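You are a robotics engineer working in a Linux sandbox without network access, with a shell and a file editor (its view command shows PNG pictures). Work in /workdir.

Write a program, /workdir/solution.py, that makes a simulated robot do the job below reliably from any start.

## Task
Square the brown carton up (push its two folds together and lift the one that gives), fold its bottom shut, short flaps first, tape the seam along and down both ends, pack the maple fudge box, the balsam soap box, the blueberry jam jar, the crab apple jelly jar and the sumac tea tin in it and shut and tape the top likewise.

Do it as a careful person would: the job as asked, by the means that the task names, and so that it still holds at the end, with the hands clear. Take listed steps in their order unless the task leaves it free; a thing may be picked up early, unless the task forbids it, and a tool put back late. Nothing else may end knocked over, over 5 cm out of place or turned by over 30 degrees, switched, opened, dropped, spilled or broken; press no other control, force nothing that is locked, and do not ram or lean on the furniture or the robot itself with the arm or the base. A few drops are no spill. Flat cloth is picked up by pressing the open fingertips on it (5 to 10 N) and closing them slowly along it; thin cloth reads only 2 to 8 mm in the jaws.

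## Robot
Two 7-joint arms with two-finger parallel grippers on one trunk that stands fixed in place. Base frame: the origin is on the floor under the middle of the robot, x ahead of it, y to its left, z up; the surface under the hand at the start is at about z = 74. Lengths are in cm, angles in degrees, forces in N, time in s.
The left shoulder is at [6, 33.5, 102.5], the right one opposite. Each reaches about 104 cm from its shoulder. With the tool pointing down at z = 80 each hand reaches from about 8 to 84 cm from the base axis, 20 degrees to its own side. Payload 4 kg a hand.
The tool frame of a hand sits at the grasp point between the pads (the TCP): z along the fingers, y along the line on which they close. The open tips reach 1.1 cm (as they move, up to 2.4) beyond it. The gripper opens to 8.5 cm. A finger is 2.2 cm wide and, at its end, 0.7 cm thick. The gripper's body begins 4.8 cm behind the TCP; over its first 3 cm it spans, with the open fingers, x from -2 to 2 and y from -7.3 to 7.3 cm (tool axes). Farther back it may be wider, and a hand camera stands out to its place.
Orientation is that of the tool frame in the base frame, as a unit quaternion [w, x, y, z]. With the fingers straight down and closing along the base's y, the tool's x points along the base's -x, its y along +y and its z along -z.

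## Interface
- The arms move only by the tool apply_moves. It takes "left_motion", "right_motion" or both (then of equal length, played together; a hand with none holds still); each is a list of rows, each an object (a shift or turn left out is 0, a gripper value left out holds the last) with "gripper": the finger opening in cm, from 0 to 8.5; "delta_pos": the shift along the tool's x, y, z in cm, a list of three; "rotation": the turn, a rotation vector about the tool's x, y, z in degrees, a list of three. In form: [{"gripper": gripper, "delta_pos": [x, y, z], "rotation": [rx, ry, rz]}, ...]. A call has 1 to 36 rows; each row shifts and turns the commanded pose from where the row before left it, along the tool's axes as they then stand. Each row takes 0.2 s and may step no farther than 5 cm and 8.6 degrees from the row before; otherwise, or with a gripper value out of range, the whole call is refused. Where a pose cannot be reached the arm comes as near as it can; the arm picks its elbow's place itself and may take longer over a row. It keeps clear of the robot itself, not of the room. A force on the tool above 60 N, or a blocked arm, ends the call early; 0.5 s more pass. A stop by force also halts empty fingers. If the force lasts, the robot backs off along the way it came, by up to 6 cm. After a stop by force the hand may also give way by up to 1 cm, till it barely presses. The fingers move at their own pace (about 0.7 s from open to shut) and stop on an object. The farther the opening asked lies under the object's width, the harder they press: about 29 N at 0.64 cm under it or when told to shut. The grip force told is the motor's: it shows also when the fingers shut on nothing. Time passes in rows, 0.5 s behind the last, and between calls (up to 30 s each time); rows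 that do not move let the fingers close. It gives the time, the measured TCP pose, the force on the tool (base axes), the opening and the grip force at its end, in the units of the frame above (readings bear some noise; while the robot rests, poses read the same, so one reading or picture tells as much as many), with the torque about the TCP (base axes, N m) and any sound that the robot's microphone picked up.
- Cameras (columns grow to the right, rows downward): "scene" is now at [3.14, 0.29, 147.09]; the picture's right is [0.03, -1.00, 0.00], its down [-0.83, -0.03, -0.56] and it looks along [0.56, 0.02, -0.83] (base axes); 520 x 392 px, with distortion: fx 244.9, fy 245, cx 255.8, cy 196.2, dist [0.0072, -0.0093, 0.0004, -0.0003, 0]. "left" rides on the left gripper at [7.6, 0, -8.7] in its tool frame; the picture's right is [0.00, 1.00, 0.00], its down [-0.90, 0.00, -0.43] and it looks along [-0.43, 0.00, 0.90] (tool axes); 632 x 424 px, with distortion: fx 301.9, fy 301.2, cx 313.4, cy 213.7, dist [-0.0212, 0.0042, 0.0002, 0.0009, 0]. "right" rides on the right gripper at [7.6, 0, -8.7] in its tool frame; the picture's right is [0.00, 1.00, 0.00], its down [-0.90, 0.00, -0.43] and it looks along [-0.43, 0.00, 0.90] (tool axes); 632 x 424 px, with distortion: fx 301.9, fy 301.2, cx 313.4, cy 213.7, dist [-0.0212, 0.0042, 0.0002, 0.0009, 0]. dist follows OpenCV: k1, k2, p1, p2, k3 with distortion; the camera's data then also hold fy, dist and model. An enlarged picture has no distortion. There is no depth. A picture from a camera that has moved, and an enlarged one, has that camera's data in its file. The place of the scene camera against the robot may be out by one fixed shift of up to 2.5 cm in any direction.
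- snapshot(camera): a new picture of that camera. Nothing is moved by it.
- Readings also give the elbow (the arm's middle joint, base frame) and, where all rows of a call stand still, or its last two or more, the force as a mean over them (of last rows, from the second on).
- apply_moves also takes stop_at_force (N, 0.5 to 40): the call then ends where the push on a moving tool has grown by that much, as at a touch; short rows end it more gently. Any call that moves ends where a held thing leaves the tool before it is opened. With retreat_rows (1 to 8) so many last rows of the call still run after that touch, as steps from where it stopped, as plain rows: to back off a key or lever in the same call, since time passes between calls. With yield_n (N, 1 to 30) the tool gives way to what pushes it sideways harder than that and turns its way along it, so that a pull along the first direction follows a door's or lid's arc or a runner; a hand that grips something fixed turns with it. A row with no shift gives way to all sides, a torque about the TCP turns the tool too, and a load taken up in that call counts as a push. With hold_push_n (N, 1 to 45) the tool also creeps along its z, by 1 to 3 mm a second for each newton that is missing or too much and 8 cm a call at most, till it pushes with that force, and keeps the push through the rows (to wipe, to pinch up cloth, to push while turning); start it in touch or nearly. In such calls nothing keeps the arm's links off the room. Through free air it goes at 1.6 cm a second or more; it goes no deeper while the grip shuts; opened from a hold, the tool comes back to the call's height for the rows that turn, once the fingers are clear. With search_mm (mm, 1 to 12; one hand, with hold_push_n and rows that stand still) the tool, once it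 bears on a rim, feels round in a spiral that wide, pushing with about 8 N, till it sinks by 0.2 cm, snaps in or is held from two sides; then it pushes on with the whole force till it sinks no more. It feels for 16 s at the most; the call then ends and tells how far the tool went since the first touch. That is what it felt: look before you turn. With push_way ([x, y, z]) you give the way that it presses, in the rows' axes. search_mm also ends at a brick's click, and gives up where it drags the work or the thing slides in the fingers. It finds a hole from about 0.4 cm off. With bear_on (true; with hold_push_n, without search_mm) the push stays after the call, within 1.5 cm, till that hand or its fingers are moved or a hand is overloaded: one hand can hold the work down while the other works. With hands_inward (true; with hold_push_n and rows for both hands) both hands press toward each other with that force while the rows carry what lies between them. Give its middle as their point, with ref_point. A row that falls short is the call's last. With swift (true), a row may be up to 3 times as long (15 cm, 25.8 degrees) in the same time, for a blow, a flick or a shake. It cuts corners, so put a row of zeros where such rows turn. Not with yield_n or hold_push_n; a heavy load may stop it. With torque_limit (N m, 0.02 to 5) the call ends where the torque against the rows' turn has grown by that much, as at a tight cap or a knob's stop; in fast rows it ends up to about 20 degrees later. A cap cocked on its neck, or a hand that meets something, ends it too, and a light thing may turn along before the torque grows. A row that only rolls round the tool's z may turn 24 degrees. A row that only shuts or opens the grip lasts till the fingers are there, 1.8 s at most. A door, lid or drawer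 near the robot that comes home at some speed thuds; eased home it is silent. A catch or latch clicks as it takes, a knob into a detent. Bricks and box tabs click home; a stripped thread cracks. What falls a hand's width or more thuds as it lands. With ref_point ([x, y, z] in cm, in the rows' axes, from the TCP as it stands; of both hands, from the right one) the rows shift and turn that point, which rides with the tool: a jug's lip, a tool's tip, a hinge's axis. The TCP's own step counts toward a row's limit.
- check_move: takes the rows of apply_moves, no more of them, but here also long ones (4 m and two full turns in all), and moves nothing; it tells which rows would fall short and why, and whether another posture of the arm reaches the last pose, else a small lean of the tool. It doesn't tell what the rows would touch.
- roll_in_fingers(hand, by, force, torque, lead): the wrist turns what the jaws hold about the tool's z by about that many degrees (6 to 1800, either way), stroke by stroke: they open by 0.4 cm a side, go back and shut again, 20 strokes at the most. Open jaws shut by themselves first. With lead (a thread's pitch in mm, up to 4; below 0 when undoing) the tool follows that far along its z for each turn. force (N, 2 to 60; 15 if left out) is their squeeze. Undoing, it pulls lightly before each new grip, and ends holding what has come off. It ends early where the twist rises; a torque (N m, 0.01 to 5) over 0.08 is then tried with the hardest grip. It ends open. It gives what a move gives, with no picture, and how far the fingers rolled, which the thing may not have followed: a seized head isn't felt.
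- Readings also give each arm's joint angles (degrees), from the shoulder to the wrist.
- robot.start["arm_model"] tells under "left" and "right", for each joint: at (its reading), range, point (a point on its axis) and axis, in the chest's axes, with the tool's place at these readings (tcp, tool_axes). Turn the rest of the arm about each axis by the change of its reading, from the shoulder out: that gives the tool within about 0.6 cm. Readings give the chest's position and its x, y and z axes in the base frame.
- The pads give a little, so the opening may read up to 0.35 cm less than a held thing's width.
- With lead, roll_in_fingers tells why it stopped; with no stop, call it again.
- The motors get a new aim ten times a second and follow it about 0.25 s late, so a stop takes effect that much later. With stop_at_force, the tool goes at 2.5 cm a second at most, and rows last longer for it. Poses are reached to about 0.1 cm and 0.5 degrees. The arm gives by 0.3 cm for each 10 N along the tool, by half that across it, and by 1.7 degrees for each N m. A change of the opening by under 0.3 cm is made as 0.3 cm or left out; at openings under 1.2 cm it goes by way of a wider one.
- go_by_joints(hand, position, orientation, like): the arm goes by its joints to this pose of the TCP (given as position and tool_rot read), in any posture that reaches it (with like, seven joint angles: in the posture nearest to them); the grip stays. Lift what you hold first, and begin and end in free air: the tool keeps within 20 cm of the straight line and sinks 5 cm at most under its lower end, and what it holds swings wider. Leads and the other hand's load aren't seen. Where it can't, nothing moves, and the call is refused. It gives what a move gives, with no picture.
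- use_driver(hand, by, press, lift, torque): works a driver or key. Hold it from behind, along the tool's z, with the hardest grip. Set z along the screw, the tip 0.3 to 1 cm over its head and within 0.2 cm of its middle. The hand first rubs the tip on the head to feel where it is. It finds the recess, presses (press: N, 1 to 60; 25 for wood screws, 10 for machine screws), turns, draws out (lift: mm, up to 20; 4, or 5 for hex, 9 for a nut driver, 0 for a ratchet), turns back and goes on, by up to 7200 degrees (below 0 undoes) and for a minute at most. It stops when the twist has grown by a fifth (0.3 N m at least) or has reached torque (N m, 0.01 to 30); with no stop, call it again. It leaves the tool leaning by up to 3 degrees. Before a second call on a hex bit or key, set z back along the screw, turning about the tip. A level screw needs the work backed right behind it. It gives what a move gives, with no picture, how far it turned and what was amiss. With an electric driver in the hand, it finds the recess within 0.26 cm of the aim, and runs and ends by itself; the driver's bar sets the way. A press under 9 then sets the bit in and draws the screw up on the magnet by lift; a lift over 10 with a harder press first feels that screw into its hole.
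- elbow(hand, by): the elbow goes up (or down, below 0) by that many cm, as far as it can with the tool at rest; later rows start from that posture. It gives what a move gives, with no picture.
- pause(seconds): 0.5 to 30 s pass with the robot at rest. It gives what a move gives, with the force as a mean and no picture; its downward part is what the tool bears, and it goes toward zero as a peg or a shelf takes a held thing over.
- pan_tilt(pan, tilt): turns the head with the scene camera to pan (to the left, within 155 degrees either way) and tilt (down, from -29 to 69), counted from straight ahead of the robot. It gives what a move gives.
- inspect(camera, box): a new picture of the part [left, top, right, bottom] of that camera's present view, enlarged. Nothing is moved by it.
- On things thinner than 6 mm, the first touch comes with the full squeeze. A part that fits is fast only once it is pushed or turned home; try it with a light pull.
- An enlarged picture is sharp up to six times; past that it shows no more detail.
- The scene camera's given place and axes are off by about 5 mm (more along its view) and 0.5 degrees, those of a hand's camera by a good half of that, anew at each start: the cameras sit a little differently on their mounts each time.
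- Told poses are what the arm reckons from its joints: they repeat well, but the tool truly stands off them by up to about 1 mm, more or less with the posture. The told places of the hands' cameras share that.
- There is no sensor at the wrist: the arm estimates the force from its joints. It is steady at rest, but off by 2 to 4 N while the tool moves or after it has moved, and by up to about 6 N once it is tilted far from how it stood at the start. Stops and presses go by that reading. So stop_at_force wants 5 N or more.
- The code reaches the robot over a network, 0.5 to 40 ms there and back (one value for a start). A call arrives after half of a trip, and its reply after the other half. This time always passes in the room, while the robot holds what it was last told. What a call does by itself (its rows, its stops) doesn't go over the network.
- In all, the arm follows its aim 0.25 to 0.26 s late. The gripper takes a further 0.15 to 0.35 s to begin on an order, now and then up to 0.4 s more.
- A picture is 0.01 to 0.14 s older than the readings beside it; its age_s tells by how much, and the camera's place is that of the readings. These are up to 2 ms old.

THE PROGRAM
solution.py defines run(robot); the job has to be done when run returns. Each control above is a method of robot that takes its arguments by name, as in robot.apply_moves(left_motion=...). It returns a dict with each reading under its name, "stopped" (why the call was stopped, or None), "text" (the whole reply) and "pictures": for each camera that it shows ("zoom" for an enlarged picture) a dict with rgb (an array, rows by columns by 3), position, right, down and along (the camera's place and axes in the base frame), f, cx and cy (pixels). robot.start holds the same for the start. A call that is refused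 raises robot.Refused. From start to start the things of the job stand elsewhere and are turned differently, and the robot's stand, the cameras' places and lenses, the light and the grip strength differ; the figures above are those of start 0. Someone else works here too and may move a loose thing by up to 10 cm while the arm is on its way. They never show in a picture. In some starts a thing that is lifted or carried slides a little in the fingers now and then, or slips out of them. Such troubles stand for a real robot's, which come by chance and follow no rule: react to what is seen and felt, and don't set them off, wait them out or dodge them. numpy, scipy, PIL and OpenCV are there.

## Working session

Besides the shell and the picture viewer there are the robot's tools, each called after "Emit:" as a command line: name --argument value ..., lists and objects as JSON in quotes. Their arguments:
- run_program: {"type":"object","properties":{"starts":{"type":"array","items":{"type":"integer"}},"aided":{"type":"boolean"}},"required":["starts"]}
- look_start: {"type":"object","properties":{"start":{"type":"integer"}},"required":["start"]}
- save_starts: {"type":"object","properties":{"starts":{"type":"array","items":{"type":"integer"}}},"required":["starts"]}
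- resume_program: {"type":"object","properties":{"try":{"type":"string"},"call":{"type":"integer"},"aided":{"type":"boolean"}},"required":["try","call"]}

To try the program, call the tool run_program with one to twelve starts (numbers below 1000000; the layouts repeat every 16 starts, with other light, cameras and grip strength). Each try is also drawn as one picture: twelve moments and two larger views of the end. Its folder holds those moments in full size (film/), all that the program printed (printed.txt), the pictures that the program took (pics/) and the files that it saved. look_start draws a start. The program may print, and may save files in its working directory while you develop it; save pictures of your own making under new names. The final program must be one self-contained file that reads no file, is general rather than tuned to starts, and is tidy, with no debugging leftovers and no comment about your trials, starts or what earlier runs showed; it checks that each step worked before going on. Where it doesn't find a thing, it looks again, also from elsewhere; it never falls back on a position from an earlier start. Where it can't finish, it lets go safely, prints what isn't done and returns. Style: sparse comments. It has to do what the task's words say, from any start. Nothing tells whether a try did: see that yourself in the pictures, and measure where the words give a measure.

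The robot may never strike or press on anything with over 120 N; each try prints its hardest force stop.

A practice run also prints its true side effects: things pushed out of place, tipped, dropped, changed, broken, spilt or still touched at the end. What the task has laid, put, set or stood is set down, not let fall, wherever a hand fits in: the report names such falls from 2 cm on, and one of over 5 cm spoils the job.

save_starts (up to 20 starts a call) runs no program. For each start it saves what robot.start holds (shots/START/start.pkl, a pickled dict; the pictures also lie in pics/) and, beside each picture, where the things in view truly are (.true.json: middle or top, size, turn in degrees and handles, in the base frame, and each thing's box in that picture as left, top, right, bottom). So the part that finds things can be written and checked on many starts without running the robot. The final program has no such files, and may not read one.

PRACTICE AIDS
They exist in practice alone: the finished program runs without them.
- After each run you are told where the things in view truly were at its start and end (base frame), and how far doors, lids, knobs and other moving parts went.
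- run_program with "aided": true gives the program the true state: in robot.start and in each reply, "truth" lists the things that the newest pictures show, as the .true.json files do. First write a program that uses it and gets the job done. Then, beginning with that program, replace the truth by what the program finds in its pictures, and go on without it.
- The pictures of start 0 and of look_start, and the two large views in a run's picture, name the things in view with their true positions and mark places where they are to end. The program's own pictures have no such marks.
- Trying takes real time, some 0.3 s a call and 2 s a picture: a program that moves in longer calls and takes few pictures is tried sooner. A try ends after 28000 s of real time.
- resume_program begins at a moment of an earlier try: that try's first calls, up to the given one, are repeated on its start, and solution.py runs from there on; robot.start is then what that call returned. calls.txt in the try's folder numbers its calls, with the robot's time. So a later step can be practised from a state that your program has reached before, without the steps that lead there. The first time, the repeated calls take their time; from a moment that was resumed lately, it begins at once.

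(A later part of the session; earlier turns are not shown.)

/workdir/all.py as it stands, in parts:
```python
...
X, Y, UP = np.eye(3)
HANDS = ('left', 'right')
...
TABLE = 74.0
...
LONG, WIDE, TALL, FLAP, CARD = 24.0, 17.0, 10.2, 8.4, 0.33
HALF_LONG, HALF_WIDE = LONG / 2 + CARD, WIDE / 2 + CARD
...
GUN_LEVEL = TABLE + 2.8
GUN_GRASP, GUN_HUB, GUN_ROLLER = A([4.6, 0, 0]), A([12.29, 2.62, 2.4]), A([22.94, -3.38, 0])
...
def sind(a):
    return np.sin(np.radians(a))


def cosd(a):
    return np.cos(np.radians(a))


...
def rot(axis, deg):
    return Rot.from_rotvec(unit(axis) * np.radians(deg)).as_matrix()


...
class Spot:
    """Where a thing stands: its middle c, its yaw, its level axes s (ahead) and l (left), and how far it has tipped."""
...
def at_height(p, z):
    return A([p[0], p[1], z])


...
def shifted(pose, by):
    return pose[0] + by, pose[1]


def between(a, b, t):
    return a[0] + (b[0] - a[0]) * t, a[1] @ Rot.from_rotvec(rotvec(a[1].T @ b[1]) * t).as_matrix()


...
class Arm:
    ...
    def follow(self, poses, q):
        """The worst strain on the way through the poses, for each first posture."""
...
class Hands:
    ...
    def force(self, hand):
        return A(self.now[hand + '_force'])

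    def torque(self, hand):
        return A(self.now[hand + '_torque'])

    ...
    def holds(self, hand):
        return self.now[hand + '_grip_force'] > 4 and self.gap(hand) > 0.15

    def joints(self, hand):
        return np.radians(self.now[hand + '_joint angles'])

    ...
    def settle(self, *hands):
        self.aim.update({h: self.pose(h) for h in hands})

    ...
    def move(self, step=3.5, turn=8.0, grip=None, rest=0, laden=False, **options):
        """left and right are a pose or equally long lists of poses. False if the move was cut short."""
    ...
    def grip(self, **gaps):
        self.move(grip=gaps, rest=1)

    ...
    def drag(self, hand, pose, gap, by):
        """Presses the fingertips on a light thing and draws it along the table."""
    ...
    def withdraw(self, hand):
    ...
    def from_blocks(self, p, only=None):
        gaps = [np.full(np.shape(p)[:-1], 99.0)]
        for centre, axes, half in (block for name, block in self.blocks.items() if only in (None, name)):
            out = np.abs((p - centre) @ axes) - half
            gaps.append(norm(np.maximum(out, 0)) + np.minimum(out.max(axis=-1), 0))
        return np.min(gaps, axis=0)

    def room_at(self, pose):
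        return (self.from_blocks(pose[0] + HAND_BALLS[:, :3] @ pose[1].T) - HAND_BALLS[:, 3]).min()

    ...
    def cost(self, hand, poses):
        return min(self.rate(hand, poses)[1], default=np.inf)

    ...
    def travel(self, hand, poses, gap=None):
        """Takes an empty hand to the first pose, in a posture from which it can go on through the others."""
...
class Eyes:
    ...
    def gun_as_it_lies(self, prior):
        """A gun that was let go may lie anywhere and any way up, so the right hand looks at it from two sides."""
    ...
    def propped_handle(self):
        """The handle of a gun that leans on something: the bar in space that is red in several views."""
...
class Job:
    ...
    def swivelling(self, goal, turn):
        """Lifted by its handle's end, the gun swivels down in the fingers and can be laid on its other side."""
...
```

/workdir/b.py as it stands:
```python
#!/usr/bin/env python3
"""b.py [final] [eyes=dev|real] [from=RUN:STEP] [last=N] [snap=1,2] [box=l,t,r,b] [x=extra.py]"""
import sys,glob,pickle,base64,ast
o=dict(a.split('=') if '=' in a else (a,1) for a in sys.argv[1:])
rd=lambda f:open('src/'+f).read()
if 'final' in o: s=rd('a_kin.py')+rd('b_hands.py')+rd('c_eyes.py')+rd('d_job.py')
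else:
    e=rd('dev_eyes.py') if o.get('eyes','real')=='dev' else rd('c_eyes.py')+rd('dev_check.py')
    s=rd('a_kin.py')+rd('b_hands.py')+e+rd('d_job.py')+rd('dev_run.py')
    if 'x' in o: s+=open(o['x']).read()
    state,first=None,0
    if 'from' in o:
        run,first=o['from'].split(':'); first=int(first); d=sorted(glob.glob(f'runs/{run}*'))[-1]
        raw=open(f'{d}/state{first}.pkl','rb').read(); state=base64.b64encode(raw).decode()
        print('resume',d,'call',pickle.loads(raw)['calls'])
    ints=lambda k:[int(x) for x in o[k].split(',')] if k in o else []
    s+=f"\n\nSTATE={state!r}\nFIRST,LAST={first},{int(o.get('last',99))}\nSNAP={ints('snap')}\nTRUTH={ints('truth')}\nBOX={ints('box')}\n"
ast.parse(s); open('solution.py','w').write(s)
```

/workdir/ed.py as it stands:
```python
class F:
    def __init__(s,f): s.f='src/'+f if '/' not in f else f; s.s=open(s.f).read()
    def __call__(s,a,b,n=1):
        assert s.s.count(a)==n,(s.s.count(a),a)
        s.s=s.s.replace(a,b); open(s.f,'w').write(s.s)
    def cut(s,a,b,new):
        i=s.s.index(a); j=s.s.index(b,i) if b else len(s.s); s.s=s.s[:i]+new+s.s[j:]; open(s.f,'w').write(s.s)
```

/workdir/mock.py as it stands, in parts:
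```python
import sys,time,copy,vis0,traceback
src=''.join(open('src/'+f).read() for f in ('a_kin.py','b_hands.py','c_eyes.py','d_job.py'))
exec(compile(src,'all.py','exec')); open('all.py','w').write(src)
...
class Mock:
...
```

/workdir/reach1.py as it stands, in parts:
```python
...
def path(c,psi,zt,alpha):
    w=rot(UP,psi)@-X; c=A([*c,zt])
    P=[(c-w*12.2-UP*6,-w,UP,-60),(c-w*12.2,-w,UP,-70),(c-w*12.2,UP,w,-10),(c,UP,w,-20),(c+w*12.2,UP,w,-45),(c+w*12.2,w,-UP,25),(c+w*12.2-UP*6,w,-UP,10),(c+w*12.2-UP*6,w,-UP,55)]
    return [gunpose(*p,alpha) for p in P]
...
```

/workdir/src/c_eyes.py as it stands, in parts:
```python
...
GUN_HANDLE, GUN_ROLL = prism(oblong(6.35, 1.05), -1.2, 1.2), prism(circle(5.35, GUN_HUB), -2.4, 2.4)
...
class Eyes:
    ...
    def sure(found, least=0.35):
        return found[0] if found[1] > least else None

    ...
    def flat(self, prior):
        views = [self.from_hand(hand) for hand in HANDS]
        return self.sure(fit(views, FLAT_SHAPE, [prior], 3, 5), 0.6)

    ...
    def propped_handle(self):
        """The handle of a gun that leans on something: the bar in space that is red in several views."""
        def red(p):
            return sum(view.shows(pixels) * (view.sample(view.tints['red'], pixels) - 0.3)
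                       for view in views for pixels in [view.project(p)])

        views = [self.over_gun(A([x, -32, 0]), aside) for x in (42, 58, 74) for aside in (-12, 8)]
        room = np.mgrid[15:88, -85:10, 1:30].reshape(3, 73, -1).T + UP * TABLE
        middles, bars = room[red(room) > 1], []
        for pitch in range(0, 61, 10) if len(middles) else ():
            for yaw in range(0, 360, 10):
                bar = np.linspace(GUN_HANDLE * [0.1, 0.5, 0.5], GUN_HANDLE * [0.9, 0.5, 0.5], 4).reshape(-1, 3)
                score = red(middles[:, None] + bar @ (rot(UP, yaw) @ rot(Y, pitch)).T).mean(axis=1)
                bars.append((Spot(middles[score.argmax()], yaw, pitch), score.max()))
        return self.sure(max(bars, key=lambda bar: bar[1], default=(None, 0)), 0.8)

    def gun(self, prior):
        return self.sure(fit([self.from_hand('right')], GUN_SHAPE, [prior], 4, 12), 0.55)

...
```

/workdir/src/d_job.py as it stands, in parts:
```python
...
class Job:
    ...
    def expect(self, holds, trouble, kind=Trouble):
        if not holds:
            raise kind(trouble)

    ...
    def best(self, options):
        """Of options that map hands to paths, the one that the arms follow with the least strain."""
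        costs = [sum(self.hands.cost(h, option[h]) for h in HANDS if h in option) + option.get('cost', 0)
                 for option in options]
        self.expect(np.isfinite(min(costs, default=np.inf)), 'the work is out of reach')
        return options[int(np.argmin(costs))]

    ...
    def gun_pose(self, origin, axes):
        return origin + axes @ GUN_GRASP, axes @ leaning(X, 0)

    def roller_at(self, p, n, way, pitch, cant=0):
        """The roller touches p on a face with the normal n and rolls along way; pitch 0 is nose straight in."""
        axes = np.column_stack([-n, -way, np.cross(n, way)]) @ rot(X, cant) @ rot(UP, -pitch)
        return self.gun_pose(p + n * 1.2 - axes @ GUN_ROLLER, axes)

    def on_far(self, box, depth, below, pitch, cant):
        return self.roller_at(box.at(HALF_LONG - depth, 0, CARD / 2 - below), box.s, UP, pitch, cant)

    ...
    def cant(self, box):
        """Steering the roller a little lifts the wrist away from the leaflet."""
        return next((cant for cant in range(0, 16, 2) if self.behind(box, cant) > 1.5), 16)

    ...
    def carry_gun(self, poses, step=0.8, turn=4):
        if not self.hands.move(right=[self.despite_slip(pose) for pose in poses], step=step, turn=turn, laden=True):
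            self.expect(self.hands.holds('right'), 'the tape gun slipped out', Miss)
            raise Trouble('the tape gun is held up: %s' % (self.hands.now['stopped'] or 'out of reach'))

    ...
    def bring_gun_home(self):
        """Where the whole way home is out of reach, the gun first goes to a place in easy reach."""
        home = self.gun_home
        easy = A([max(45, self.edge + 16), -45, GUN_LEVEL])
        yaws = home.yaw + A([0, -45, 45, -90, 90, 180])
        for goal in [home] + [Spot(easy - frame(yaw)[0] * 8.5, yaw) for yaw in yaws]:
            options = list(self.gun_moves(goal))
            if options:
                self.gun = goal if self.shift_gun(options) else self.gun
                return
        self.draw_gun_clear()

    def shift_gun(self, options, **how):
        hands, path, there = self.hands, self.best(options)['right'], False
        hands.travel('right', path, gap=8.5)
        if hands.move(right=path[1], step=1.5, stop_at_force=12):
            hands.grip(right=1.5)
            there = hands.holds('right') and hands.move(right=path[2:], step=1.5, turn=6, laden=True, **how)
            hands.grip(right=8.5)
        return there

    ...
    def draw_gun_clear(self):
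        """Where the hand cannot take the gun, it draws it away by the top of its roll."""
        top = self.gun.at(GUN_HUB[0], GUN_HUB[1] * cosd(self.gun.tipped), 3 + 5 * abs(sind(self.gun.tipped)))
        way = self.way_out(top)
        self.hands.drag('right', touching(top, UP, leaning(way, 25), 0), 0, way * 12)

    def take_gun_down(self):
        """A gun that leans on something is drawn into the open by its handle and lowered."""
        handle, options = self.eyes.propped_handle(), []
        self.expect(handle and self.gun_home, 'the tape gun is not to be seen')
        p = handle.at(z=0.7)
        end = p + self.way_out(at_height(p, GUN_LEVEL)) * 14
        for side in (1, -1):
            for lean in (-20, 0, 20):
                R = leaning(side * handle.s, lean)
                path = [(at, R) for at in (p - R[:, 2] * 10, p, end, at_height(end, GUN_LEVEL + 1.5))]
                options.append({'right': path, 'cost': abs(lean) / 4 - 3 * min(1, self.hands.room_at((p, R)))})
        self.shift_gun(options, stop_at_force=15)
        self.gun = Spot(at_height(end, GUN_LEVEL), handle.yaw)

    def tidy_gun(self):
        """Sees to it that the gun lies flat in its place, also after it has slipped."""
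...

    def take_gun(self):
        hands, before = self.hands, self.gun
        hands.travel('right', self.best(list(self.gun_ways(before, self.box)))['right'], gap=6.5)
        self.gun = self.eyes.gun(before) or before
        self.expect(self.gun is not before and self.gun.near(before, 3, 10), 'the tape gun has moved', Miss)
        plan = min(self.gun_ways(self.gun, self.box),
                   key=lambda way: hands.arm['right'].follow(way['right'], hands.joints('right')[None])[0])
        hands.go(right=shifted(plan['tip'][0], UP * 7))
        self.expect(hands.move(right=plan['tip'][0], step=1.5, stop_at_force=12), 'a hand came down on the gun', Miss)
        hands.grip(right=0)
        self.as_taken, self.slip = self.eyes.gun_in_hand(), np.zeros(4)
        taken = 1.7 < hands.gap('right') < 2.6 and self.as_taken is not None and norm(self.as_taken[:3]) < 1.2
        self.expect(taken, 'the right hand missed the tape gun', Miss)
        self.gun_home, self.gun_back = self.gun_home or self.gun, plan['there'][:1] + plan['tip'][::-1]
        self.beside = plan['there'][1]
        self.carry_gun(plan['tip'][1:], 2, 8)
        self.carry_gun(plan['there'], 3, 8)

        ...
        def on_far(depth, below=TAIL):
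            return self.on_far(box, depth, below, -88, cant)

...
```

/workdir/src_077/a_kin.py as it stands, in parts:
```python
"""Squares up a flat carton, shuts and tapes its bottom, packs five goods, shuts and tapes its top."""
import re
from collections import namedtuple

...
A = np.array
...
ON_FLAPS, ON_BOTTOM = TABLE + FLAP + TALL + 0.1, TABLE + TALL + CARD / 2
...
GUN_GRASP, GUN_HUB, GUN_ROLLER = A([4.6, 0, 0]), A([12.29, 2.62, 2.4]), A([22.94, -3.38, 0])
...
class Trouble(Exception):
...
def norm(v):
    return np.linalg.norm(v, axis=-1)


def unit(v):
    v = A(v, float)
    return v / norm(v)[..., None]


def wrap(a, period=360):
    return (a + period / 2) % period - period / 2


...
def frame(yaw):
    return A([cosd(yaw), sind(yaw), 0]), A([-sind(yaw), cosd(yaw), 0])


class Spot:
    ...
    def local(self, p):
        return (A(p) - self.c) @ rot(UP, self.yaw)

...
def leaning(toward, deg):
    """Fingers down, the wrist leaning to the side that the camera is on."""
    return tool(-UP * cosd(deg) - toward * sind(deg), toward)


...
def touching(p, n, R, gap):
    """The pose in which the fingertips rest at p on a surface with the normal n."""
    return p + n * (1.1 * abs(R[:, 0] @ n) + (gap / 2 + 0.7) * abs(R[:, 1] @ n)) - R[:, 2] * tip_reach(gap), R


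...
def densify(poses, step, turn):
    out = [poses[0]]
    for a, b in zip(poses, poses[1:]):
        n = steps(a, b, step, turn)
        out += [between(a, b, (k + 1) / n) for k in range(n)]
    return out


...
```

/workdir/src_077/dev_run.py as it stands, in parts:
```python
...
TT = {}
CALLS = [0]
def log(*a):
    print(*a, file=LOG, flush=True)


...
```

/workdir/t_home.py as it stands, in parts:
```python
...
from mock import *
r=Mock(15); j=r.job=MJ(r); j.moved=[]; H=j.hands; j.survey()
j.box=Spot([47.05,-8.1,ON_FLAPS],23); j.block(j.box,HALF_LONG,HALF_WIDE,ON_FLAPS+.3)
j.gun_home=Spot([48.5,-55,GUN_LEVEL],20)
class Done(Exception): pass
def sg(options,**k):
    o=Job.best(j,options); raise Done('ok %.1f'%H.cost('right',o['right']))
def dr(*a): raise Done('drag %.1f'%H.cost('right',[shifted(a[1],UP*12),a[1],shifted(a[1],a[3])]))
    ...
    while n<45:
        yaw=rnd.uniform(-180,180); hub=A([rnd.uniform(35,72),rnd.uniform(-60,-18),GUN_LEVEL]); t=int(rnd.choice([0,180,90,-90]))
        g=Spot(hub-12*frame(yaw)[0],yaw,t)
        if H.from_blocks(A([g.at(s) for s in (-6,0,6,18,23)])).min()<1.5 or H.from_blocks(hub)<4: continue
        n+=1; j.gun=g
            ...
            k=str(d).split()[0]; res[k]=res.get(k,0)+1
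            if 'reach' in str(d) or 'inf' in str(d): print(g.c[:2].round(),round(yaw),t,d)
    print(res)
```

```bash
cd /workdir && cat > /tmp/e.py <<'E'
import sys; sys.path.insert(0,'/workdir')
from ed import F
c=F('c_eyes.py')
c.cut("        middles, bars = room[red(room) > 1], []","    def gun(self, prior):",'''        middles, bars = room[red(room) > 1], [(None, 0)]
        bar = np.linspace(GUN_HANDLE * [0.1, 0.5, 0.5], GUN_HANDLE * [0.9, 0.5, 0.5], 4).reshape(-1, 3)
        for pitch in range(0, 81, 10) if len(middles) else ():
            for yaw in range(0, 360, 10):
                score = red(middles[:, None] + bar @ (rot(UP, yaw) @ rot(Y, pitch)).T).mean(axis=1)
                bars.append((Spot(middles[score.argmax()], yaw, pitch), score.max()))
        return self.sure(max(bars, key=lambda found: found[1]), 0.8)

''')
d=F('d_job.py')
d("        p = handle.at(z=0.7)\n","        p = handle.at(-2.5 * cosd(handle.tipped), 0, 0.7 + 2.5 * sind(handle.tipped))\n        p[2] = max(p[2], GUN_LEVEL)\n")
E
python3 /tmp/e.py; cat > x_drop2.py <<'E'


def drops(job):
    hands, box = job.hands, job.box
    rnd = np.random.default_rng(int(job.flat.c[0] * 100) + SEED)
    job.gun_home = None
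    top, s = box.at(z=CARD / 2), box.s
    for k in ('gun_as_it_lies', 'propped_handle'):
        def wrapped(*a, f=getattr(job.eyes, k), k=k):
            g = f(*a); T = TT.get('red tape gun', {})
            log('SEEN', CALLS[0], k, g and (g.c.round(1), round(g.yaw), g.tipped), 'true', T.get('centre'), T.get('yaw'), T.get('tilt'))
            return g
        setattr(job.eyes, k, wrapped)
    try:
        for n, kind in enumerate(KINDS):
            try:
                job.take_gun()
                t = rnd.uniform(0, 1)
                if kind == 'lean':
                    p = at_height(top - box.l * (16 + 5 * t) - s * rnd.uniform(-4, 6), TABLE + 1.3)
                    axes = rot(s, -18 - 10 * t) @ np.column_stack([-UP, s, np.cross(UP, -s)]) @ rot(UP, 15)
                    pose = job.gun_pose(p + UP * 1.2 - axes @ GUN_ROLLER, axes)
                    job.carry_gun([shifted(pose, UP * 16), pose], 3, 8)
                elif kind == 'near':
                    job.carry_gun([between(job.beside, job.roller_at(top - s * (HALF_LONG + 3) + UP * 5, -s, -UP, 45), 0.45 * t)], 3, 8)
                elif kind == 'far':
                    job.carry_gun([between(job.beside, job.on_far(box, -1.4, -2, -88, job.cant(box)), t)], 3, 8)
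                else:
                    job.carry_gun([between(job.beside, job.gun_back[0], t)], 3, 8)
            except Miss as miss:
                kind = 'slip'
            hands.grip(right=8)
            job.gun_back = None
            at = CALLS[0]
            log('DROP', n, kind, 'call', at)
            print('drop', n, kind, '%.2f' % t, 'call', at)
            job.tidy_gun()
    finally:
        del job.eyes.gun_as_it_lies, job.eyes.propped_handle


SEED = 0
KINDS = 'lean near back near lean far near far'.split()
_steps = Job.steps
Job.steps = lambda self: _steps(self)[:6] + [('drops', lambda: drops(self))]
E
./b.py eyes=real from=069_start110:6 last=6 x=x_drop2.py
```

```text
resume runs/069_start110 call 112
```

Emit:
resume_program --try "069_start110" --call 112 --aided true

```text
start 110: the program ran to its end; ended at 290 s after 10 calls; force stops 0; side effects: gift carton back bottom is still touched; gift carton front bottom is still touched; picture: runs/080_start110/film.png
truly, at the start (base frame, cm): brown carton middle [42.3, -2.1, 74.2], turned -94.0 degrees; maple fudge box middle [54.7, 30.8, 75.7], turned 92.0 degrees; brown carton inside top [37.8, -1.8, 82.8], turned -94.0 degrees; balsam soap box middle [52.6, 20.2, 75.4], turned -37.0 degrees; blueberry jam jar middle [20.7, 7.7, 77.0], turned -47.0 degrees; crab apple jelly jar middle [27.8, 32.1, 77.0], turned -4.0 degrees; sumac tea tin middle [43.9, 32.8, 77.1], turned -143.0 degrees; brown carton back top flap middle [50.4, -19.8, 75.2], turned to 0.0 degrees (shut 90.0, open 0.0); brown carton front top flap middle [51.6, -2.8, 74.2], turned to 0.0 degrees (shut 90.0, open 0.0); brown carton left top flap middle [51.5, 0.7, 74.9], turned to 0.0 degrees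 (shut 90.0, open 0.0); brown carton back wall middle [41.0, -19.1, 75.2], turned to 178.0 degrees (shut 90.0, open 0.0); carton leaflet middle [72.2, -25.8, 87.3], turned -105.0 degrees; brown carton left wall middle [42.6, 1.4, 74.9], turned to 2.0 degrees (shut 90.0, open 0.0); brown carton back bottom flap middle [31.7, -18.4, 75.2], turned to 0.0 degrees (shut 90.0, open 0.0); brown carton front bottom flap middle [32.9, -1.4, 74.2], turned to 0.0 degrees (shut 90.0, open 0.0); brown carton left bottom flap middle [33.6, 2.1, 74.9], turned to 0.0 degrees (shut 90.0, open 0.0)
truly, at the end (base frame, cm): brown carton middle [39.0, 3.5, 87.6], turned -151.0 degrees; maple fudge box middle [54.7, 30.8, 75.7], turned 92.0 degrees; brown carton inside top [43.1, -4.1, 92.1], turned -151.0 degrees; balsam soap box middle [52.6, 20.2, 75.4], turned -37.0 degrees; blueberry jam jar middle [20.7, 7.7, 77.0], turned -47.0 degrees; crab apple jelly jar middle [27.8, 32.1, 77.0], turned -4.0 degrees; sumac tea tin middle [43.9, 32.8, 77.1], turned -143.0 degrees; brown carton right bottom flap middle [36.0, -8.2, 92.3], turned to 90.0 degrees (shut 90.0, open 0.0); brown carton right wall middle [32.1, -10.1, 87.6], turned to 87.7 degrees (shut 90.0, open 0.0); red tape gun middle [40.2, -50.2, 76.9], turned -10.0 degrees; brown carton back bottom flap middle [44.6, -8.2, 92.7], turned to 90.3 degrees (shut 90.0, open 0.0); brown carton front bottom flap middle [41.0, -0.3, 92.7], turned to 90.3 degrees (shut 90.0, open 0.0); brown carton back wall middle [46.7, -12.0, 87.6], turned to 92.3 degrees (shut 90.0, open 0.0); brown carton right top flap middle [32.1, -10.1, 78.7], turned to -0.0 degrees (shut 90.0, open 0.0); brown carton back top flap middle [46.7, -12.0, 78.3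], turned to 1.0 degrees (shut 90.0, open 0.0); brown carton front top flap middle [39.0, 3.4, 78.3], turned to 1.4 degrees (shut 90.0, open 0.0)
truly, parts that move: brown carton back top flap turns from 90 (shut) to 0 (open) degrees: 0 at the start, -0.5 to 2.2 on the way, 1 at the end; brown carton front top flap turns from 90 (shut) to 0 (open) degrees: 0 at the start, 0 to 1.4 on the way, 1.4 at the end; brown carton left top flap turns from 90 (shut) to 0 (open) degrees: 0 at the start, 0 to 0 on the way, -0 at the end; brown carton back wall turns from 90 (shut) to 0 (open) degrees: 178 at the start, 87.6 to 178 on the way, 92.3 at the end; brown carton left wall turns from 90 (shut) to 0 (open) degrees: 2 at the start, 2 to 92.4 on the way, 87.7 at the end; brown carton back bottom flap turns from 90 (shut) to 0 (open) degrees: 0 at the start, -0.2 to 90.3 on the way, 90.3 at the end; brown carton front bottom flap turns from 90 (shut) to 0 (open) degrees: 0 at the start, -2.8 to 90.3 on the way, 90.3 at the end; brown carton left bottom flap turns from 90 (shut) to 0 (open) degrees: 0 at the start, 0 to 135.8 on the way, 90 at the end
CRASH in step 6                                                                  ~~~~~^^^^^^
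  File "solution.py", line 2127, in drops
    print('drop', n, kind, '%.2f' % t, 'call', at)
                                    ^
UnboundLocalError: cannot access local variable 't' where it is not associated with a value
```

```bash
cd /workdir && d=$(ls -d runs/*_start110 | tail -1); echo $d; grep "SEEN\|DROP\|STOP" $d/log.txt | cut -c1-150
```

```text
runs/080_start110
DROP 0 slip call 121
```

```bash
cd /workdir && tail -9 runs/080_start110/log.txt | head -0; grep -m3 "left the tool" runs/080_start110/log.txt | cut -c1-160; python3 - <<'E'
from ed import F
F('./x_drop2.py')("""                job.take_gun()
                t = rnd.uniform(0, 1)
""","""                t = rnd.uniform(0, 1)
                job.take_gun()
""")
E
./b.py eyes=real from=069_start110:6 last=6 x=x_drop2.py
```

```text
120 t288 take_gun:1836 appl r[35.9,-52.7,81.8] F[0,-2,2] g0.0/34 stopped in row 7 (right hand): the held thing left the tool; the commanded pose is now the meas
resume runs/069_start110 call 112
```

Emit:
resume_program --try "069_start110" --call 112 --aided true

```text
start 110: the program ran to its end; ended at 736 s after 206 calls; force stops 0; side effects: none; picture: runs/081_start110/film.png
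truly, at the start (base frame, cm): brown carton middle [42.3, -2.1, 74.2], turned -94.0 degrees; maple fudge box middle [54.7, 30.8, 75.7], turned 92.0 degrees; brown carton inside top [37.8, -1.8, 82.8], turned -94.0 degrees; balsam soap box middle [52.6, 20.2, 75.4], turned -37.0 degrees; blueberry jam jar middle [20.7, 7.7, 77.0], turned -47.0 degrees; crab apple jelly jar middle [27.8, 32.1, 77.0], turned -4.0 degrees; sumac tea tin middle [43.9, 32.8, 77.1], turned -143.0 degrees; brown carton back top flap middle [50.4, -19.8, 75.2], turned to 0.0 degrees (shut 90.0, open 0.0); brown carton front top flap middle [51.6, -2.8, 74.2], turned to 0.0 degrees (shut 90.0, open 0.0); brown carton left top flap middle [51.5, 0.7, 74.9], turned to 0.0 degrees (shut 90.0, open 0.0); brown carton back wall middle [41.0, -19.1, 75.2], turned to 178.0 degrees (shut 90.0, open 0.0); carton leaflet middle [72.2, -25.8, 87.3], turned -105.0 degrees; brown carton left wall middle [42.6, 1.4, 74.9], turned to 2.0 degrees (shut 90.0, open 0.0); brown carton back bottom flap middle [31.7, -18.4, 75.2], turned to 0.0 degrees (shut 90.0, open 0.0); brown carton front bottom flap middle [32.9, -1.4, 74.2], turned to 0.0 degrees (shut 90.0, open 0.0); brown carton left bottom flap middle [33.6, 2.1, 74.9], turned to 0.0 degrees (shut 90.0, open 0.0)
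truly, at the end (base frame, cm): brown carton middle [37.4, 2.8, 87.6], turned -151.0 degrees; maple fudge box middle [54.7, 30.8, 75.7], turned 92.0 degrees; brown carton inside top [41.6, -4.7, 92.1], turned -151.0 degrees; balsam soap box middle [52.6, 20.2, 75.4], turned -37.0 degrees; blueberry jam jar middle [20.7, 7.7, 77.0], turned -47.0 degrees; crab apple jelly jar middle [27.8, 32.1, 77.0], turned -4.0 degrees; sumac tea tin middle [43.9, 32.8, 77.1], turned -143.0 degrees; brown carton back bottom flap middle [43.6, -9.6, 95.3], turned to 53.3 degrees (shut 90.0, open 0.0); brown carton back wall middle [45.3, -12.7, 87.6], turned to 92.3 degrees (shut 90.0, open 0.0); brown carton right wall middle [30.7, -10.8, 87.6], turned to 87.7 degrees (shut 90.0, open 0.0); brown carton right bottom flap middle [34.5, -8.8, 92.4], turned to 88.9 degrees (shut 90.0, open 0.0); brown carton right top flap middle [30.7, -10.8, 78.7], turned to -0.0 degrees (shut 90.0, open 0.0); brown carton back top flap middle [45.3, -12.7, 78.3], turned to 0.1 degrees (shut 90.0, open 0.0)
truly, parts that move: brown carton back top flap turns from 90 (shut) to 0 (open) degrees: 0 at the start, 0 to 0.8 on the way, 0.1 at the end; brown carton front top flap turns from 90 (shut) to 0 (open) degrees: 0 at the start, 0 to 3 on the way, 1.4 at the end; brown carton left top flap turns from 90 (shut) to 0 (open) degrees: 0 at the start, 0 to 0 on the way, 0 at the end; brown carton back wall turns from 90 (shut) to 0 (open) degrees: 178 at the start, 92.3 to 178 on the way, 92.3 at the end; brown carton left wall turns from 90 (shut) to 0 (open) degrees: 2 at the start, 2 to 87.7 on the way, 87.7 at the end; brown carton back bottom flap turns from 90 (shut) to 0 (open) degrees: 0 at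 the start, 0 to 90.3 on the way, 53.3 at the end; brown carton front bottom flap turns from 90 (shut) to 0 (open) degrees: 0 at the start, 0 to 90.3 on the way, 53.3 at the end; brown carton left bottom flap turns from 90 (shut) to 0 (open) degrees: 0 at the start, 0 to 90 on the way, 88.9 at the end
drop 0 lean 0.36 call 123
drop 1 near 0.24 call 188
Stopped in step 6 drops : the tape gun is not back in its place line 2128 call 308
```

```bash
cd /workdir && d=$(ls -d runs/*_start110 | tail -1); echo $d; grep "SEEN\|DROP\|STOP" $d/log.txt | cut -c1-150
```

```text
runs/081_start110
DROP 0 lean call 123
SEEN 142 gun_as_it_lies (array([ 43.4, -18.3,  76.8]), 268, 90) true [43.6, -28.0, 82.7] -97.0 90
SEEN 157 gun_as_it_lies (array([ 33.6, -34.8,  76.8]), -41, 180) true [39.2, -42.0, 76.7] -39.0 174
SEEN 177 gun_as_it_lies (array([ 30.3, -53.9,  76.8]), 13, 0) true [38.5, -50.4, 76.9] 12.0 0
DROP 1 near call 188
SEEN 197 gun_as_it_lies (array([66.3, -6.7, 76.8]), 216, -90) true [51.2, -18.1, 110.1] 12.0 90
SEEN 212 gun_as_it_lies (array([66.4, -6.3, 76.8]), 216, -90) true [59.4, -11.3, 78.9] -144.0 90
SEEN 227 gun_as_it_lies (array([66.5, -6.7, 76.8]), 215, -90) true [59.4, -11.6, 78.9] -144.0 90
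SEEN 242 gun_as_it_lies (array([66.5, -6.9, 76.8]), 216, -90) true [59.4, -11.9, 78.9] -144.0 90
SEEN 257 gun_as_it_lies (array([66.9, -6. , 76.8]), 217, -90) true [60.0, -11.2, 78.9] -143.0 90
SEEN 272 gun_as_it_lies (array([66.9, -6.1, 76.8]), 215, -90) true [59.8, -11.0, 78.9] -144.0 90
SEEN 287 gun_as_it_lies (array([66.8, -6.5, 76.8]), 214, -90) true [59.7, -11.3, 78.9] -145.0 90
SEEN 302 gun_as_it_lies (array([66.9, -6.7, 76.8]), 215, -90) true [59.7, -11.6, 78.9] -145.0 90
STOP the tape gun is not back in its place
```

```bash
cd /workdir; ./lg 081_start110 196 209 | cut -c1-170; python3 - <<'E'
import cv2,numpy as np,glob
n=sorted(glob.glob('runs/081_start110/pics/*_right.png'))[-1]
f=cv2.imread('runs/081_start110/film.png')
cv2.imwrite('v/m.png',np.hstack([cv2.resize(cv2.imread(n),(596,400)),cv2.resize(cv2.imread(sorted(glob.glob('runs/081_start110/film/*'))[-1]),(530,400))]))
E
```

```text
196 t484 over_gun:868 r[54.0,-23.9,102.0] F[0,0,-1] g8.5/0   
EYE 197 gun_as_it_lies tipped -90 [66.3,-6.7] 216 err [-27.7,1.74,-0.0] 24.0 score 0.52
198 t487 drag:349 r[54.0,-23.9,102.0] F[0,0,-1] g0.0/32   
199 t490 drag:349 r[55.9,-14.8,99.4] F[-1,-3,0] g0.0/32   
200 t496 drag:350 r[55.8,-14.7,87.8] F[-1,0,2] g0.0/32   
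201 t497 drag:351 r[55.9,-14.7,87.2] F[-2,-3,10] g0.0/31   
202 t502 drag:352 r[49.9,-25.1,82.1] F[0,-1,2] g0.0/31   
203 t503 drag:354 r[50.0,-25.1,81.0] F[0,-1,1] g0.0/31   
204 t505 withdraw:370 r[50.0,-25.1,81.0] F[0,-1,1] g2.5/0   
205 t507 withdraw:374 r[49.1,-26.6,93.0] F[0,-2,2] g2.5/0   
206 t508 over_gun:868 r[49.2,-26.4,93.1] F[0,-3,2] g8.5/0   
207 t512 over_gun:868 r[54.0,-32.0,101.9] F[-1,-1,-2] g8.5/0   
209 t514 over_gun:868 r[53.9,-40.1,101.9] F[0,0,0] g8.5/0   
```

View /workdir/v/m.png

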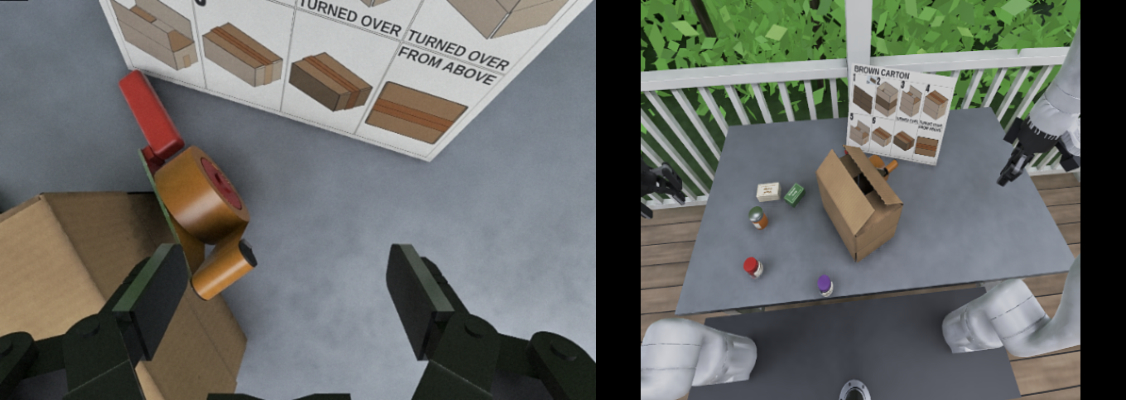

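```bash
cd /workdir && cat > /tmp/e.py <<'E'
import sys; sys.path.insert(0,'/workdir')
from ed import F
d=F('d_job.py')
d.cut("    def shift_gun(self","    def take_gun(self)",'''    def shift_gun(self, options, gap, **how):
        hands, path, there = self.hands, self.best(options)['right'], False
        hands.travel('right', path, gap)
        if hands.move(right=path[1], step=1.5, stop_at_force=12):
            hands.grip(right=1.5)
            there = hands.holds('right') and hands.move(right=path[2:], step=1.5, turn=6, laden=True, **how)
            hands.grip(right=gap)
        return there

    def way_out(self, gun):
        line = at_height(gun.c, GUN_LEVEL) + np.outer([-5, 3, 12, 20], gun.s)

        def merit(way):
            room = self.hands.from_blocks(line[:, None] + np.outer([3, 6, 9, 12], way)).min(axis=0)
            return np.minimum(8, room).sum() + way @ unit(self.gun_home.c - gun.c)

        return max((frame(yaw)[0] for yaw in range(-165, -29, 15)), key=merit)

    def draw_by_handle(self, handle, slope):
        """Draws the gun into the open and lowers it. False where the hand has no room at the handle."""
        hands, by, options = self.hands, self.way_out(handle) * 14, []
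        for along, side, lean in itertools.product((-2.5, 1), (1, -1), (-20, 0, 20)):
            p = handle.at(along * cosd(slope), 0, max(-along * sind(slope), GUN_LEVEL - handle.c[2]) + 0.6)
            R = rot(handle.s, lean) @ leaning(side * handle.s, 0)
            path = [(at, R) for at in (p - R[:, 2] * 14, p, p + by, at_height(p + by, GUN_LEVEL + 1))]
            room = min(hands.room_at(pose) for pose in densify(path, 4, 8))
            if room > -0.8 and hands.cost('right', path) < 10:
                options.append({'right': path, 'cost': abs(lean) / 8 + along * slope / 30 - 3 * min(1, room)})
        if options and self.shift_gun(options, 6, stop_at_force=15):
            self.gun = Spot(at_height(handle.c + by, GUN_LEVEL), handle.yaw)
        return bool(options)

    def draw_by_hub(self):
        hub, way = self.gun.at(GUN_HUB[0], GUN_HUB[1] * cosd(self.gun.tipped), 3), self.way_out(self.gun)
        self.hands.drag('right', touching(hub, UP, leaning(way, 25), 0), 0, way * 12)

    def tidy_gun(self):
        """Sees to it that the gun lies flat in its place, also after it has slipped."""
        for _ in range(8):
            self.hands.withdraw('right')
            gun = self.eyes.gun_as_it_lies(self.gun)
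            if not gun:
                handle = self.gun_home and self.eyes.propped_handle()
                self.expect(handle and self.draw_by_handle(handle, handle.tipped), 'the tape gun is not to be had')
                continue
            home = self.gun_home = self.gun_home or gun
            self.gun = gun
            if not gun.tipped and norm(gun.c - home.c) < 2.5 and abs(wrap(gun.yaw - home.yaw)) < 12:
                return
            self.bring_gun_home()
        raise Trouble('the tape gun is not back in its place')

''')
d('''                self.gun = goal if self.shift_gun(options) else self.gun
                return
        self.draw_gun_clear()
''','''                self.gun = goal if self.shift_gun(options, 8.5) else self.gun
                return
        if not self.draw_by_handle(self.gun, 0):
            self.draw_by_hub()
''')
F('a_kin.py')('import re\n','import itertools\nimport re\n')
t=F('./t_home.py')
t("def sg(options,**k):\n    o=Job.best(j,options); raise Done('ok %.1f'","def sg(options,gap,**k):\n    o=Job.best(j,options); raise Done(('ok' if gap>7 else 'handle')+' %.1f'")
t("r=Mock(15)","r=Mock(int(sys.argv[1]))")
t("j.box=Spot([47.05,-8.1,ON_FLAPS],23)","j.box=Spot(at_height(j.work.c,ON_FLAPS),j.work.yaw)")
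t("j.gun_home=Spot([48.5,-55,GUN_LEVEL],20)","j.gun_home=j.gun")
t("hub=A([rnd.uniform(35,72),rnd.uniform(-60,-18),GUN_LEVEL])","hub=at_height(j.box.at(rnd.uniform(-12,16),rnd.uniform(-24,-11)),GUN_LEVEL)")
t("if 'reach' in str(d) or 'inf' in str(d): print(g.c[:2].round(),round(yaw),t,d)","if 'reach' in str(d) or 'drag' in str(d): print(j.box.local(g.c)[:2].round(),round(wrap(yaw-j.box.yaw)),t,d)")
t("H.from_blocks(hub)<4","H.from_blocks(hub)<3")
E
python3 /tmp/e.py; (python3 t_home.py 14 > /tmp/a.txt & python3 t_home.py 0 > /tmp/b.txt; wait; cat /tmp/a.txt /tmp/b.txt)
```

```text
[21. -9.] -149 -90 drag 0.3
[ 16. -12.] -151 180 drag 0.3
[-13. -13.] -22 0 drag 0.3
[ 11. -13.] -162 180 drag 0.5
[  9. -13.] -178 90 drag 1.2
[ 24. -10.] -151 180 drag 0.6
[  7. -12.] -168 -90 drag 0.2
[19. -9.] -146 0 drag 0.3
{'handle': 7, 'ok': 30, 'drag': 8}
[-11. -12.] -21 -90 drag 0.2
[-12. -10.] -7 90 drag 0.2
[ -7. -13.] -2 -90 drag 0.2
[ 11. -10.] -169 90 drag 0.2
{'ok': 28, 'handle': 13, 'drag': 4}
```

```bash
cd /workdir && python3 - <<'E'
from ed import F
d=F('d_job.py')
d("(1, -1), (-20, 0, 20)):","(1, -1), (-35, -18, 0, 18, 35)):")
d("GUN_LEVEL - handle.c[2]) + 0.6)","GUN_LEVEL - handle.c[2]) + abs(lean) / 30)")
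E
python3 t_home.py 14 | tail -1; python3 - <<'E'
from ed import F
x=F('./x_drop2.py')
x("    try:\n        for n, kind","    try:\n        if AFTER:\n            hands.settle(*HANDS); job.gun_home = job.gun; CALLS[0] = AFTER\n            job.tidy_gun()\n        for n, kind")
x("SEED = 0","SEED, AFTER = 1, 190")
x("'lean near back near lean far near far'","'near back near far near far'")
E
./b.py eyes=real from=069_start110:6 last=6 x=x_drop2.py; sed -n 188,191p runs/081_start110/calls.txt
```

```text
{'handle': 9, 'ok': 30, 'drag': 6}
resume runs/069_start110 call 112
188 469.0 s apply_moves
189 470.1 s apply_moves
190 474.7 s apply_moves
191 474.7 s snapshot
```

Emit:
resume_program --try "081_start110" --call 190 --aided true

```text
start 110: the program ran to its end; ended at 577 s after 48 calls; force stops 0; side effects: gift tape gun on the floor; picture: runs/082_start110/film.png
truly, at the start (base frame, cm): brown carton middle [42.3, -2.1, 74.2], turned -94.0 degrees; maple fudge box middle [54.7, 30.8, 75.7], turned 92.0 degrees; brown carton inside top [37.8, -1.8, 82.8], turned -94.0 degrees; balsam soap box middle [52.6, 20.2, 75.4], turned -37.0 degrees; blueberry jam jar middle [20.7, 7.7, 77.0], turned -47.0 degrees; crab apple jelly jar middle [27.8, 32.1, 77.0], turned -4.0 degrees; sumac tea tin middle [43.9, 32.8, 77.1], turned -143.0 degrees; brown carton back top flap middle [50.4, -19.8, 75.2], turned to 0.0 degrees (shut 90.0, open 0.0); brown carton front top flap middle [51.6, -2.8, 74.2], turned to 0.0 degrees (shut 90.0, open 0.0); brown carton left top flap middle [51.5, 0.7, 74.9], turned to 0.0 degrees (shut 90.0, open 0.0); brown carton back wall middle [41.0, -19.1, 75.2], turned to 178.0 degrees (shut 90.0, open 0.0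); carton leaflet middle [72.2, -25.8, 87.3], turned -105.0 degrees; brown carton left wall middle [42.6, 1.4, 74.9], turned to 2.0 degrees (shut 90.0, open 0.0); brown carton back bottom flap middle [31.7, -18.4, 75.2], turned to 0.0 degrees (shut 90.0, open 0.0); brown carton front bottom flap middle [32.9, -1.4, 74.2], turned to 0.0 degrees (shut 90.0, open 0.0); brown carton left bottom flap middle [33.6, 2.1, 74.9], turned to 0.0 degrees (shut 90.0, open 0.0)
truly, at the end (base frame, cm): brown carton middle [37.4, 2.9, 87.6], turned -151.0 degrees; maple fudge box middle [54.7, 30.8, 75.7], turned 92.0 degrees; brown carton inside top [41.6, -4.7, 92.1], turned -151.0 degrees; balsam soap box middle [52.6, 20.2, 75.4], turned -37.0 degrees; blueberry jam jar middle [20.7, 7.7, 77.0], turned -47.0 degrees; crab apple jelly jar middle [27.8, 32.1, 77.0], turned -4.0 degrees; sumac tea tin middle [43.9, 32.8, 77.1], turned -143.0 degrees; brown carton back bottom flap middle [43.6, -9.5, 95.3], turned to 53.3 degrees (shut 90.0, open 0.0); brown carton back wall middle [45.3, -12.6, 87.6], turned to 92.3 degrees (shut 90.0, open 0.0); brown carton right wall middle [30.7, -10.7, 87.6], turned to 87.7 degrees (shut 90.0, open 0.0); brown carton right bottom flap middle [34.6, -8.8, 92.4], turned to 88.9 degrees (shut 90.0, open 0.0); brown carton right top flap middle [30.7, -10.7, 78.7], turned to -0.0 degrees (shut 90.0, open 0.0); brown carton back top flap middle [45.3, -12.5, 78.3], turned to 0.6 degrees (shut 90.0, open 0.0)
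truly, parts that move: brown carton back top flap turns from 90 (shut) to 0 (open) degrees: 0 at the start, 0 to 1.4 on the way, 0.6 at the end; brown carton front top flap turns from 90 (shut) to 0 (open) degrees: 0 at the start, 0 to 3 on the way, 1.3 at the end; brown carton left top flap turns from 90 (shut) to 0 (open) degrees: 0 at the start, 0 to 0 on the way, 0 at the end; brown carton back wall turns from 90 (shut) to 0 (open) degrees: 178 at the start, 92.2 to 178 on the way, 92.3 at the end; brown carton left wall turns from 90 (shut) to 0 (open) degrees: 2 at the start, 2 to 87.8 on the way, 87.7 at the end; brown carton back bottom flap turns from 90 (shut) to 0 (open) degrees: 0 at the start, 0 to 90.3 on the way, 53.3 at the end; brown carton front bottom flap turns from 90 (shut) to 0 (open) degrees: 0 at the start, 0 to 90.3 on the way, 53.3 at the end; brown carton left bottom flap turns from 90 (shut) to 0 (open) degrees: 0 at the start, 0 to 90 on the way, 88.9 at the end
Stopped in step 6 drops : the tape gun is not to be had line 1814 call 230
```

```bash
cd /workdir && d=$(ls -d runs/*_start110 | tail -1); echo $d; grep "SEEN\|DROP\|STOP" $d/log.txt | cut -c1-150 | sed 's/gun_as_it_lies//; s/array//'; grep -c "draw_by" $d/log.txt
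```

```text
runs/082_start110
SEEN 197  (([ 32.3, -27.5,  76.8]), -50, 180) true None None None
SEEN 218  None true [13.9, -55.6, 75.0] -168.0 170
SEEN 230 propped_handle None true [13.9, -55.6, 75.0] -168.0 170
STOP the tape gun is not to be had
0
```

```bash
cd /workdir; ./lg 082_start110 197 210 | cut -c1-210; echo; ./lg 081_start110 158 170 | cut -c1-150;  python3 - <<'E'
import cv2,numpy as np,glob
n=sorted(glob.glob('runs/082_start110/pics/*_right.png')); print([k[-13:-10] for k in n[-16:]])
n=n[-12:-9]
cv2.imwrite('v/m.png',np.hstack([cv2.resize(cv2.imread(k),(400,268)) for k in n]))
E
```

```text
EYE 197 gun_as_it_lies tipped 180 ([32.3,-27.5,76.8],-50) score 1.13
198 t485 shift_gun:1773 go_b r[37.0,-31.2,98.4] F[-1,-1,0] g8.5/0   q[-101,20,-111,127,20,43,-37] 
199 t488 shift_gun:1773 go_b r[47.7,-11.5,116.1] F[-1,-1,-1] g8.5/0   q[-81,30,-111,126,-20,1,-21] like[-81,30,-111,127,-31,1,-10]
200 t492 shift_gun:1773 go_b r[52.5,-17.0,111.2] F[0,0,0] g8.5/0   q[-64,38,-110,126,-82,-36,16] 
201 t495 shift_gun:1773 go_b r[29.4,-24.2,94.8] F[0,1,0] g8.5/0   q[-43,49,-110,126,-134,-80,44] 
202 t503 shift_gun:1774 r[29.6,-24.2,76.8] F[-1,-2,1] g8.5/0   
203 t506 shift_gun:1775 r[29.5,-24.2,76.8] F[-2,-2,3] g2.2/41   
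204 t514 shift_gun:1776 r[33.7,-44.3,104.8] F[-1,-2,-3] g2.2/41   
205 t521 shift_gun:1776 r[38.0,-52.1,99.2] F[0,0,4] g2.2/41   
206 t526 shift_gun:1776 r[27.3,-54.4,78.3] F[0,-2,12] g2.2/42   
207 t528 shift_gun:1777 r[27.2,-54.4,78.3] F[-1,-1,2] g8.5/0  thud 
208 t530 withdraw:375 r[27.0,-54.5,89.8] F[-2,-3,-1] g8.5/0   
209 t535 over_gun:869 r[33.9,-52.5,102.0] F[0,-1,-1] g8.5/0   

158 t378 shift_gun:1771 go_b r[35.4,-35.9,97.7] F[0,-2,0] g8.5/0   q[-107,28,-110,129,25,44,-29] 
159 t381 shift_gun:1771 go_b r[49.7,-19.4,117.9] F[0,-1,-1] g8.5/0   q[-90,38,-113,128,-15,-1,-12] like[-90,38,-113,128,-27,-1,0] 
160 t385 shift_gun:1771 go_b r[54.6,-27.5,111.8] F[0,0,1] g8.5/0   q[-74,46,-114,128,-78,-42,28] 
161 t389 shift_gun:1771 go_b r[30.4,-32.0,94.8] F[1,0,1] g8.5/0   q[-56,57,-117,126,-132,-89,61] 
162 t396 shift_gun:1772 r[30.4,-32.1,76.7] F[1,0,4] g8.5/0   
163 t399 shift_gun:1773 r[30.4,-32.1,76.8] F[0,-1,2] g2.2/41   
164 t406 shift_gun:1774 r[33.8,-46.7,104.7] F[-1,-1,-2] g2.2/41   
165 t414 shift_gun:1774 r[38.0,-52.2,99.1] F[-1,-2,1] g2.2/41   
166 t419 shift_gun:1774 r[27.3,-54.6,79.2] F[-3,-1,40] g2.2/42   
167 t421 shift_gun:1775 r[27.3,-54.6,79.3] F[-1,-3,2] g8.5/0   
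168 t423 withdraw:374 r[27.1,-54.6,89.8] F[0,-4,1] g8.5/0   
169 t428 over_gun:868 r[34.0,-52.5,101.9] F[1,-1,0] g8.5/0   
['233', '235', '238', '253', '255', '257', '259', '261', '263', '265', '267', '269', '271', '274']
```

View /workdir/v/m.png

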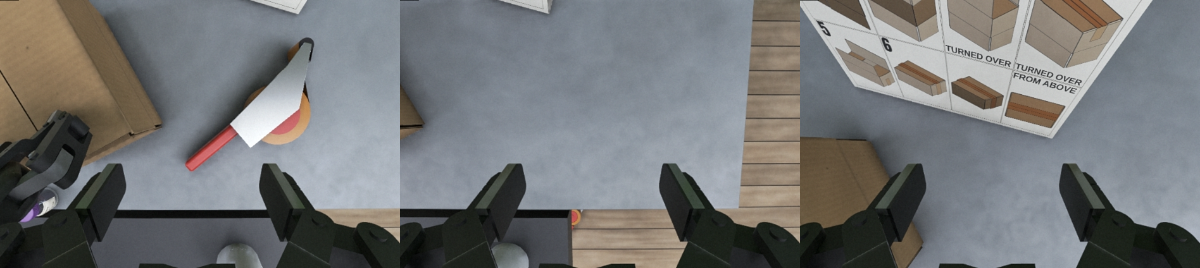

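```bash
cd /workdir; cat > x_sw.py <<'E'


def sw(job):
    hands = job.hands; hands.settle(*HANDS)
    home = job.gun; job.gun = Spot([32.3, -27.5, 76.8], -50, 180)
    turn = wrap(home.yaw - job.gun.yaw + 180)
    ways = [[(p, axes @ leaning(side * X, 0)) for p, axes in job.swivelling(home, by)] for by in (turn, turn - 360 * np.sign(turn)) for side in (1, -1)]
    ways = [w for w in ways if w[0][1][:, 0] @ hands.aim['right'][1][:, 0] > 0.9]
    way = min(ways, key=lambda w: hands.arm['right'].follow(w, hands.joints('right')[None])[0])
    def tell(i):
        hands.robot.snapshot(camera='scene'); T = TT['red tape gun']; p = hands.pose('right')[0]
        d = home.local(A(T['centre'])) - home.local(p)
        print(i, 'z%.1f' % p[2], 'angle %.0f side %.1f r %.1f' % (np.degrees(np.arctan2(-d[2], -d[0])), d[1], norm(d)), 'tilt', T['tilt'], 'Fz %.0f grip %.0f T %.2f' % (hands.force('right')[2], hands.now['right_grip_force'], hands.torque('right') @ home.l))
    hands.grip(right=ASK)
    hands.move(right=way[1:8], step=1.5, turn=6, laden=True); tell(7)
    for i in range(8, LASTI):
        hands.move(right=way[i], step=1.5, turn=6, laden=True); tell(i)


ASK, LASTI = 1.5, 14
_steps = Job.steps
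Job.steps = lambda self: _steps(self)[:6] + [('sw', lambda: sw(self))]
E
./b.py eyes=real from=069_start110:6 last=6 x=x_sw.py; sed -n '202,203p' runs/082_start110/calls.txt
```

```text
resume runs/069_start110 call 112
202 503.4 s apply_moves
203 505.7 s apply_moves
```

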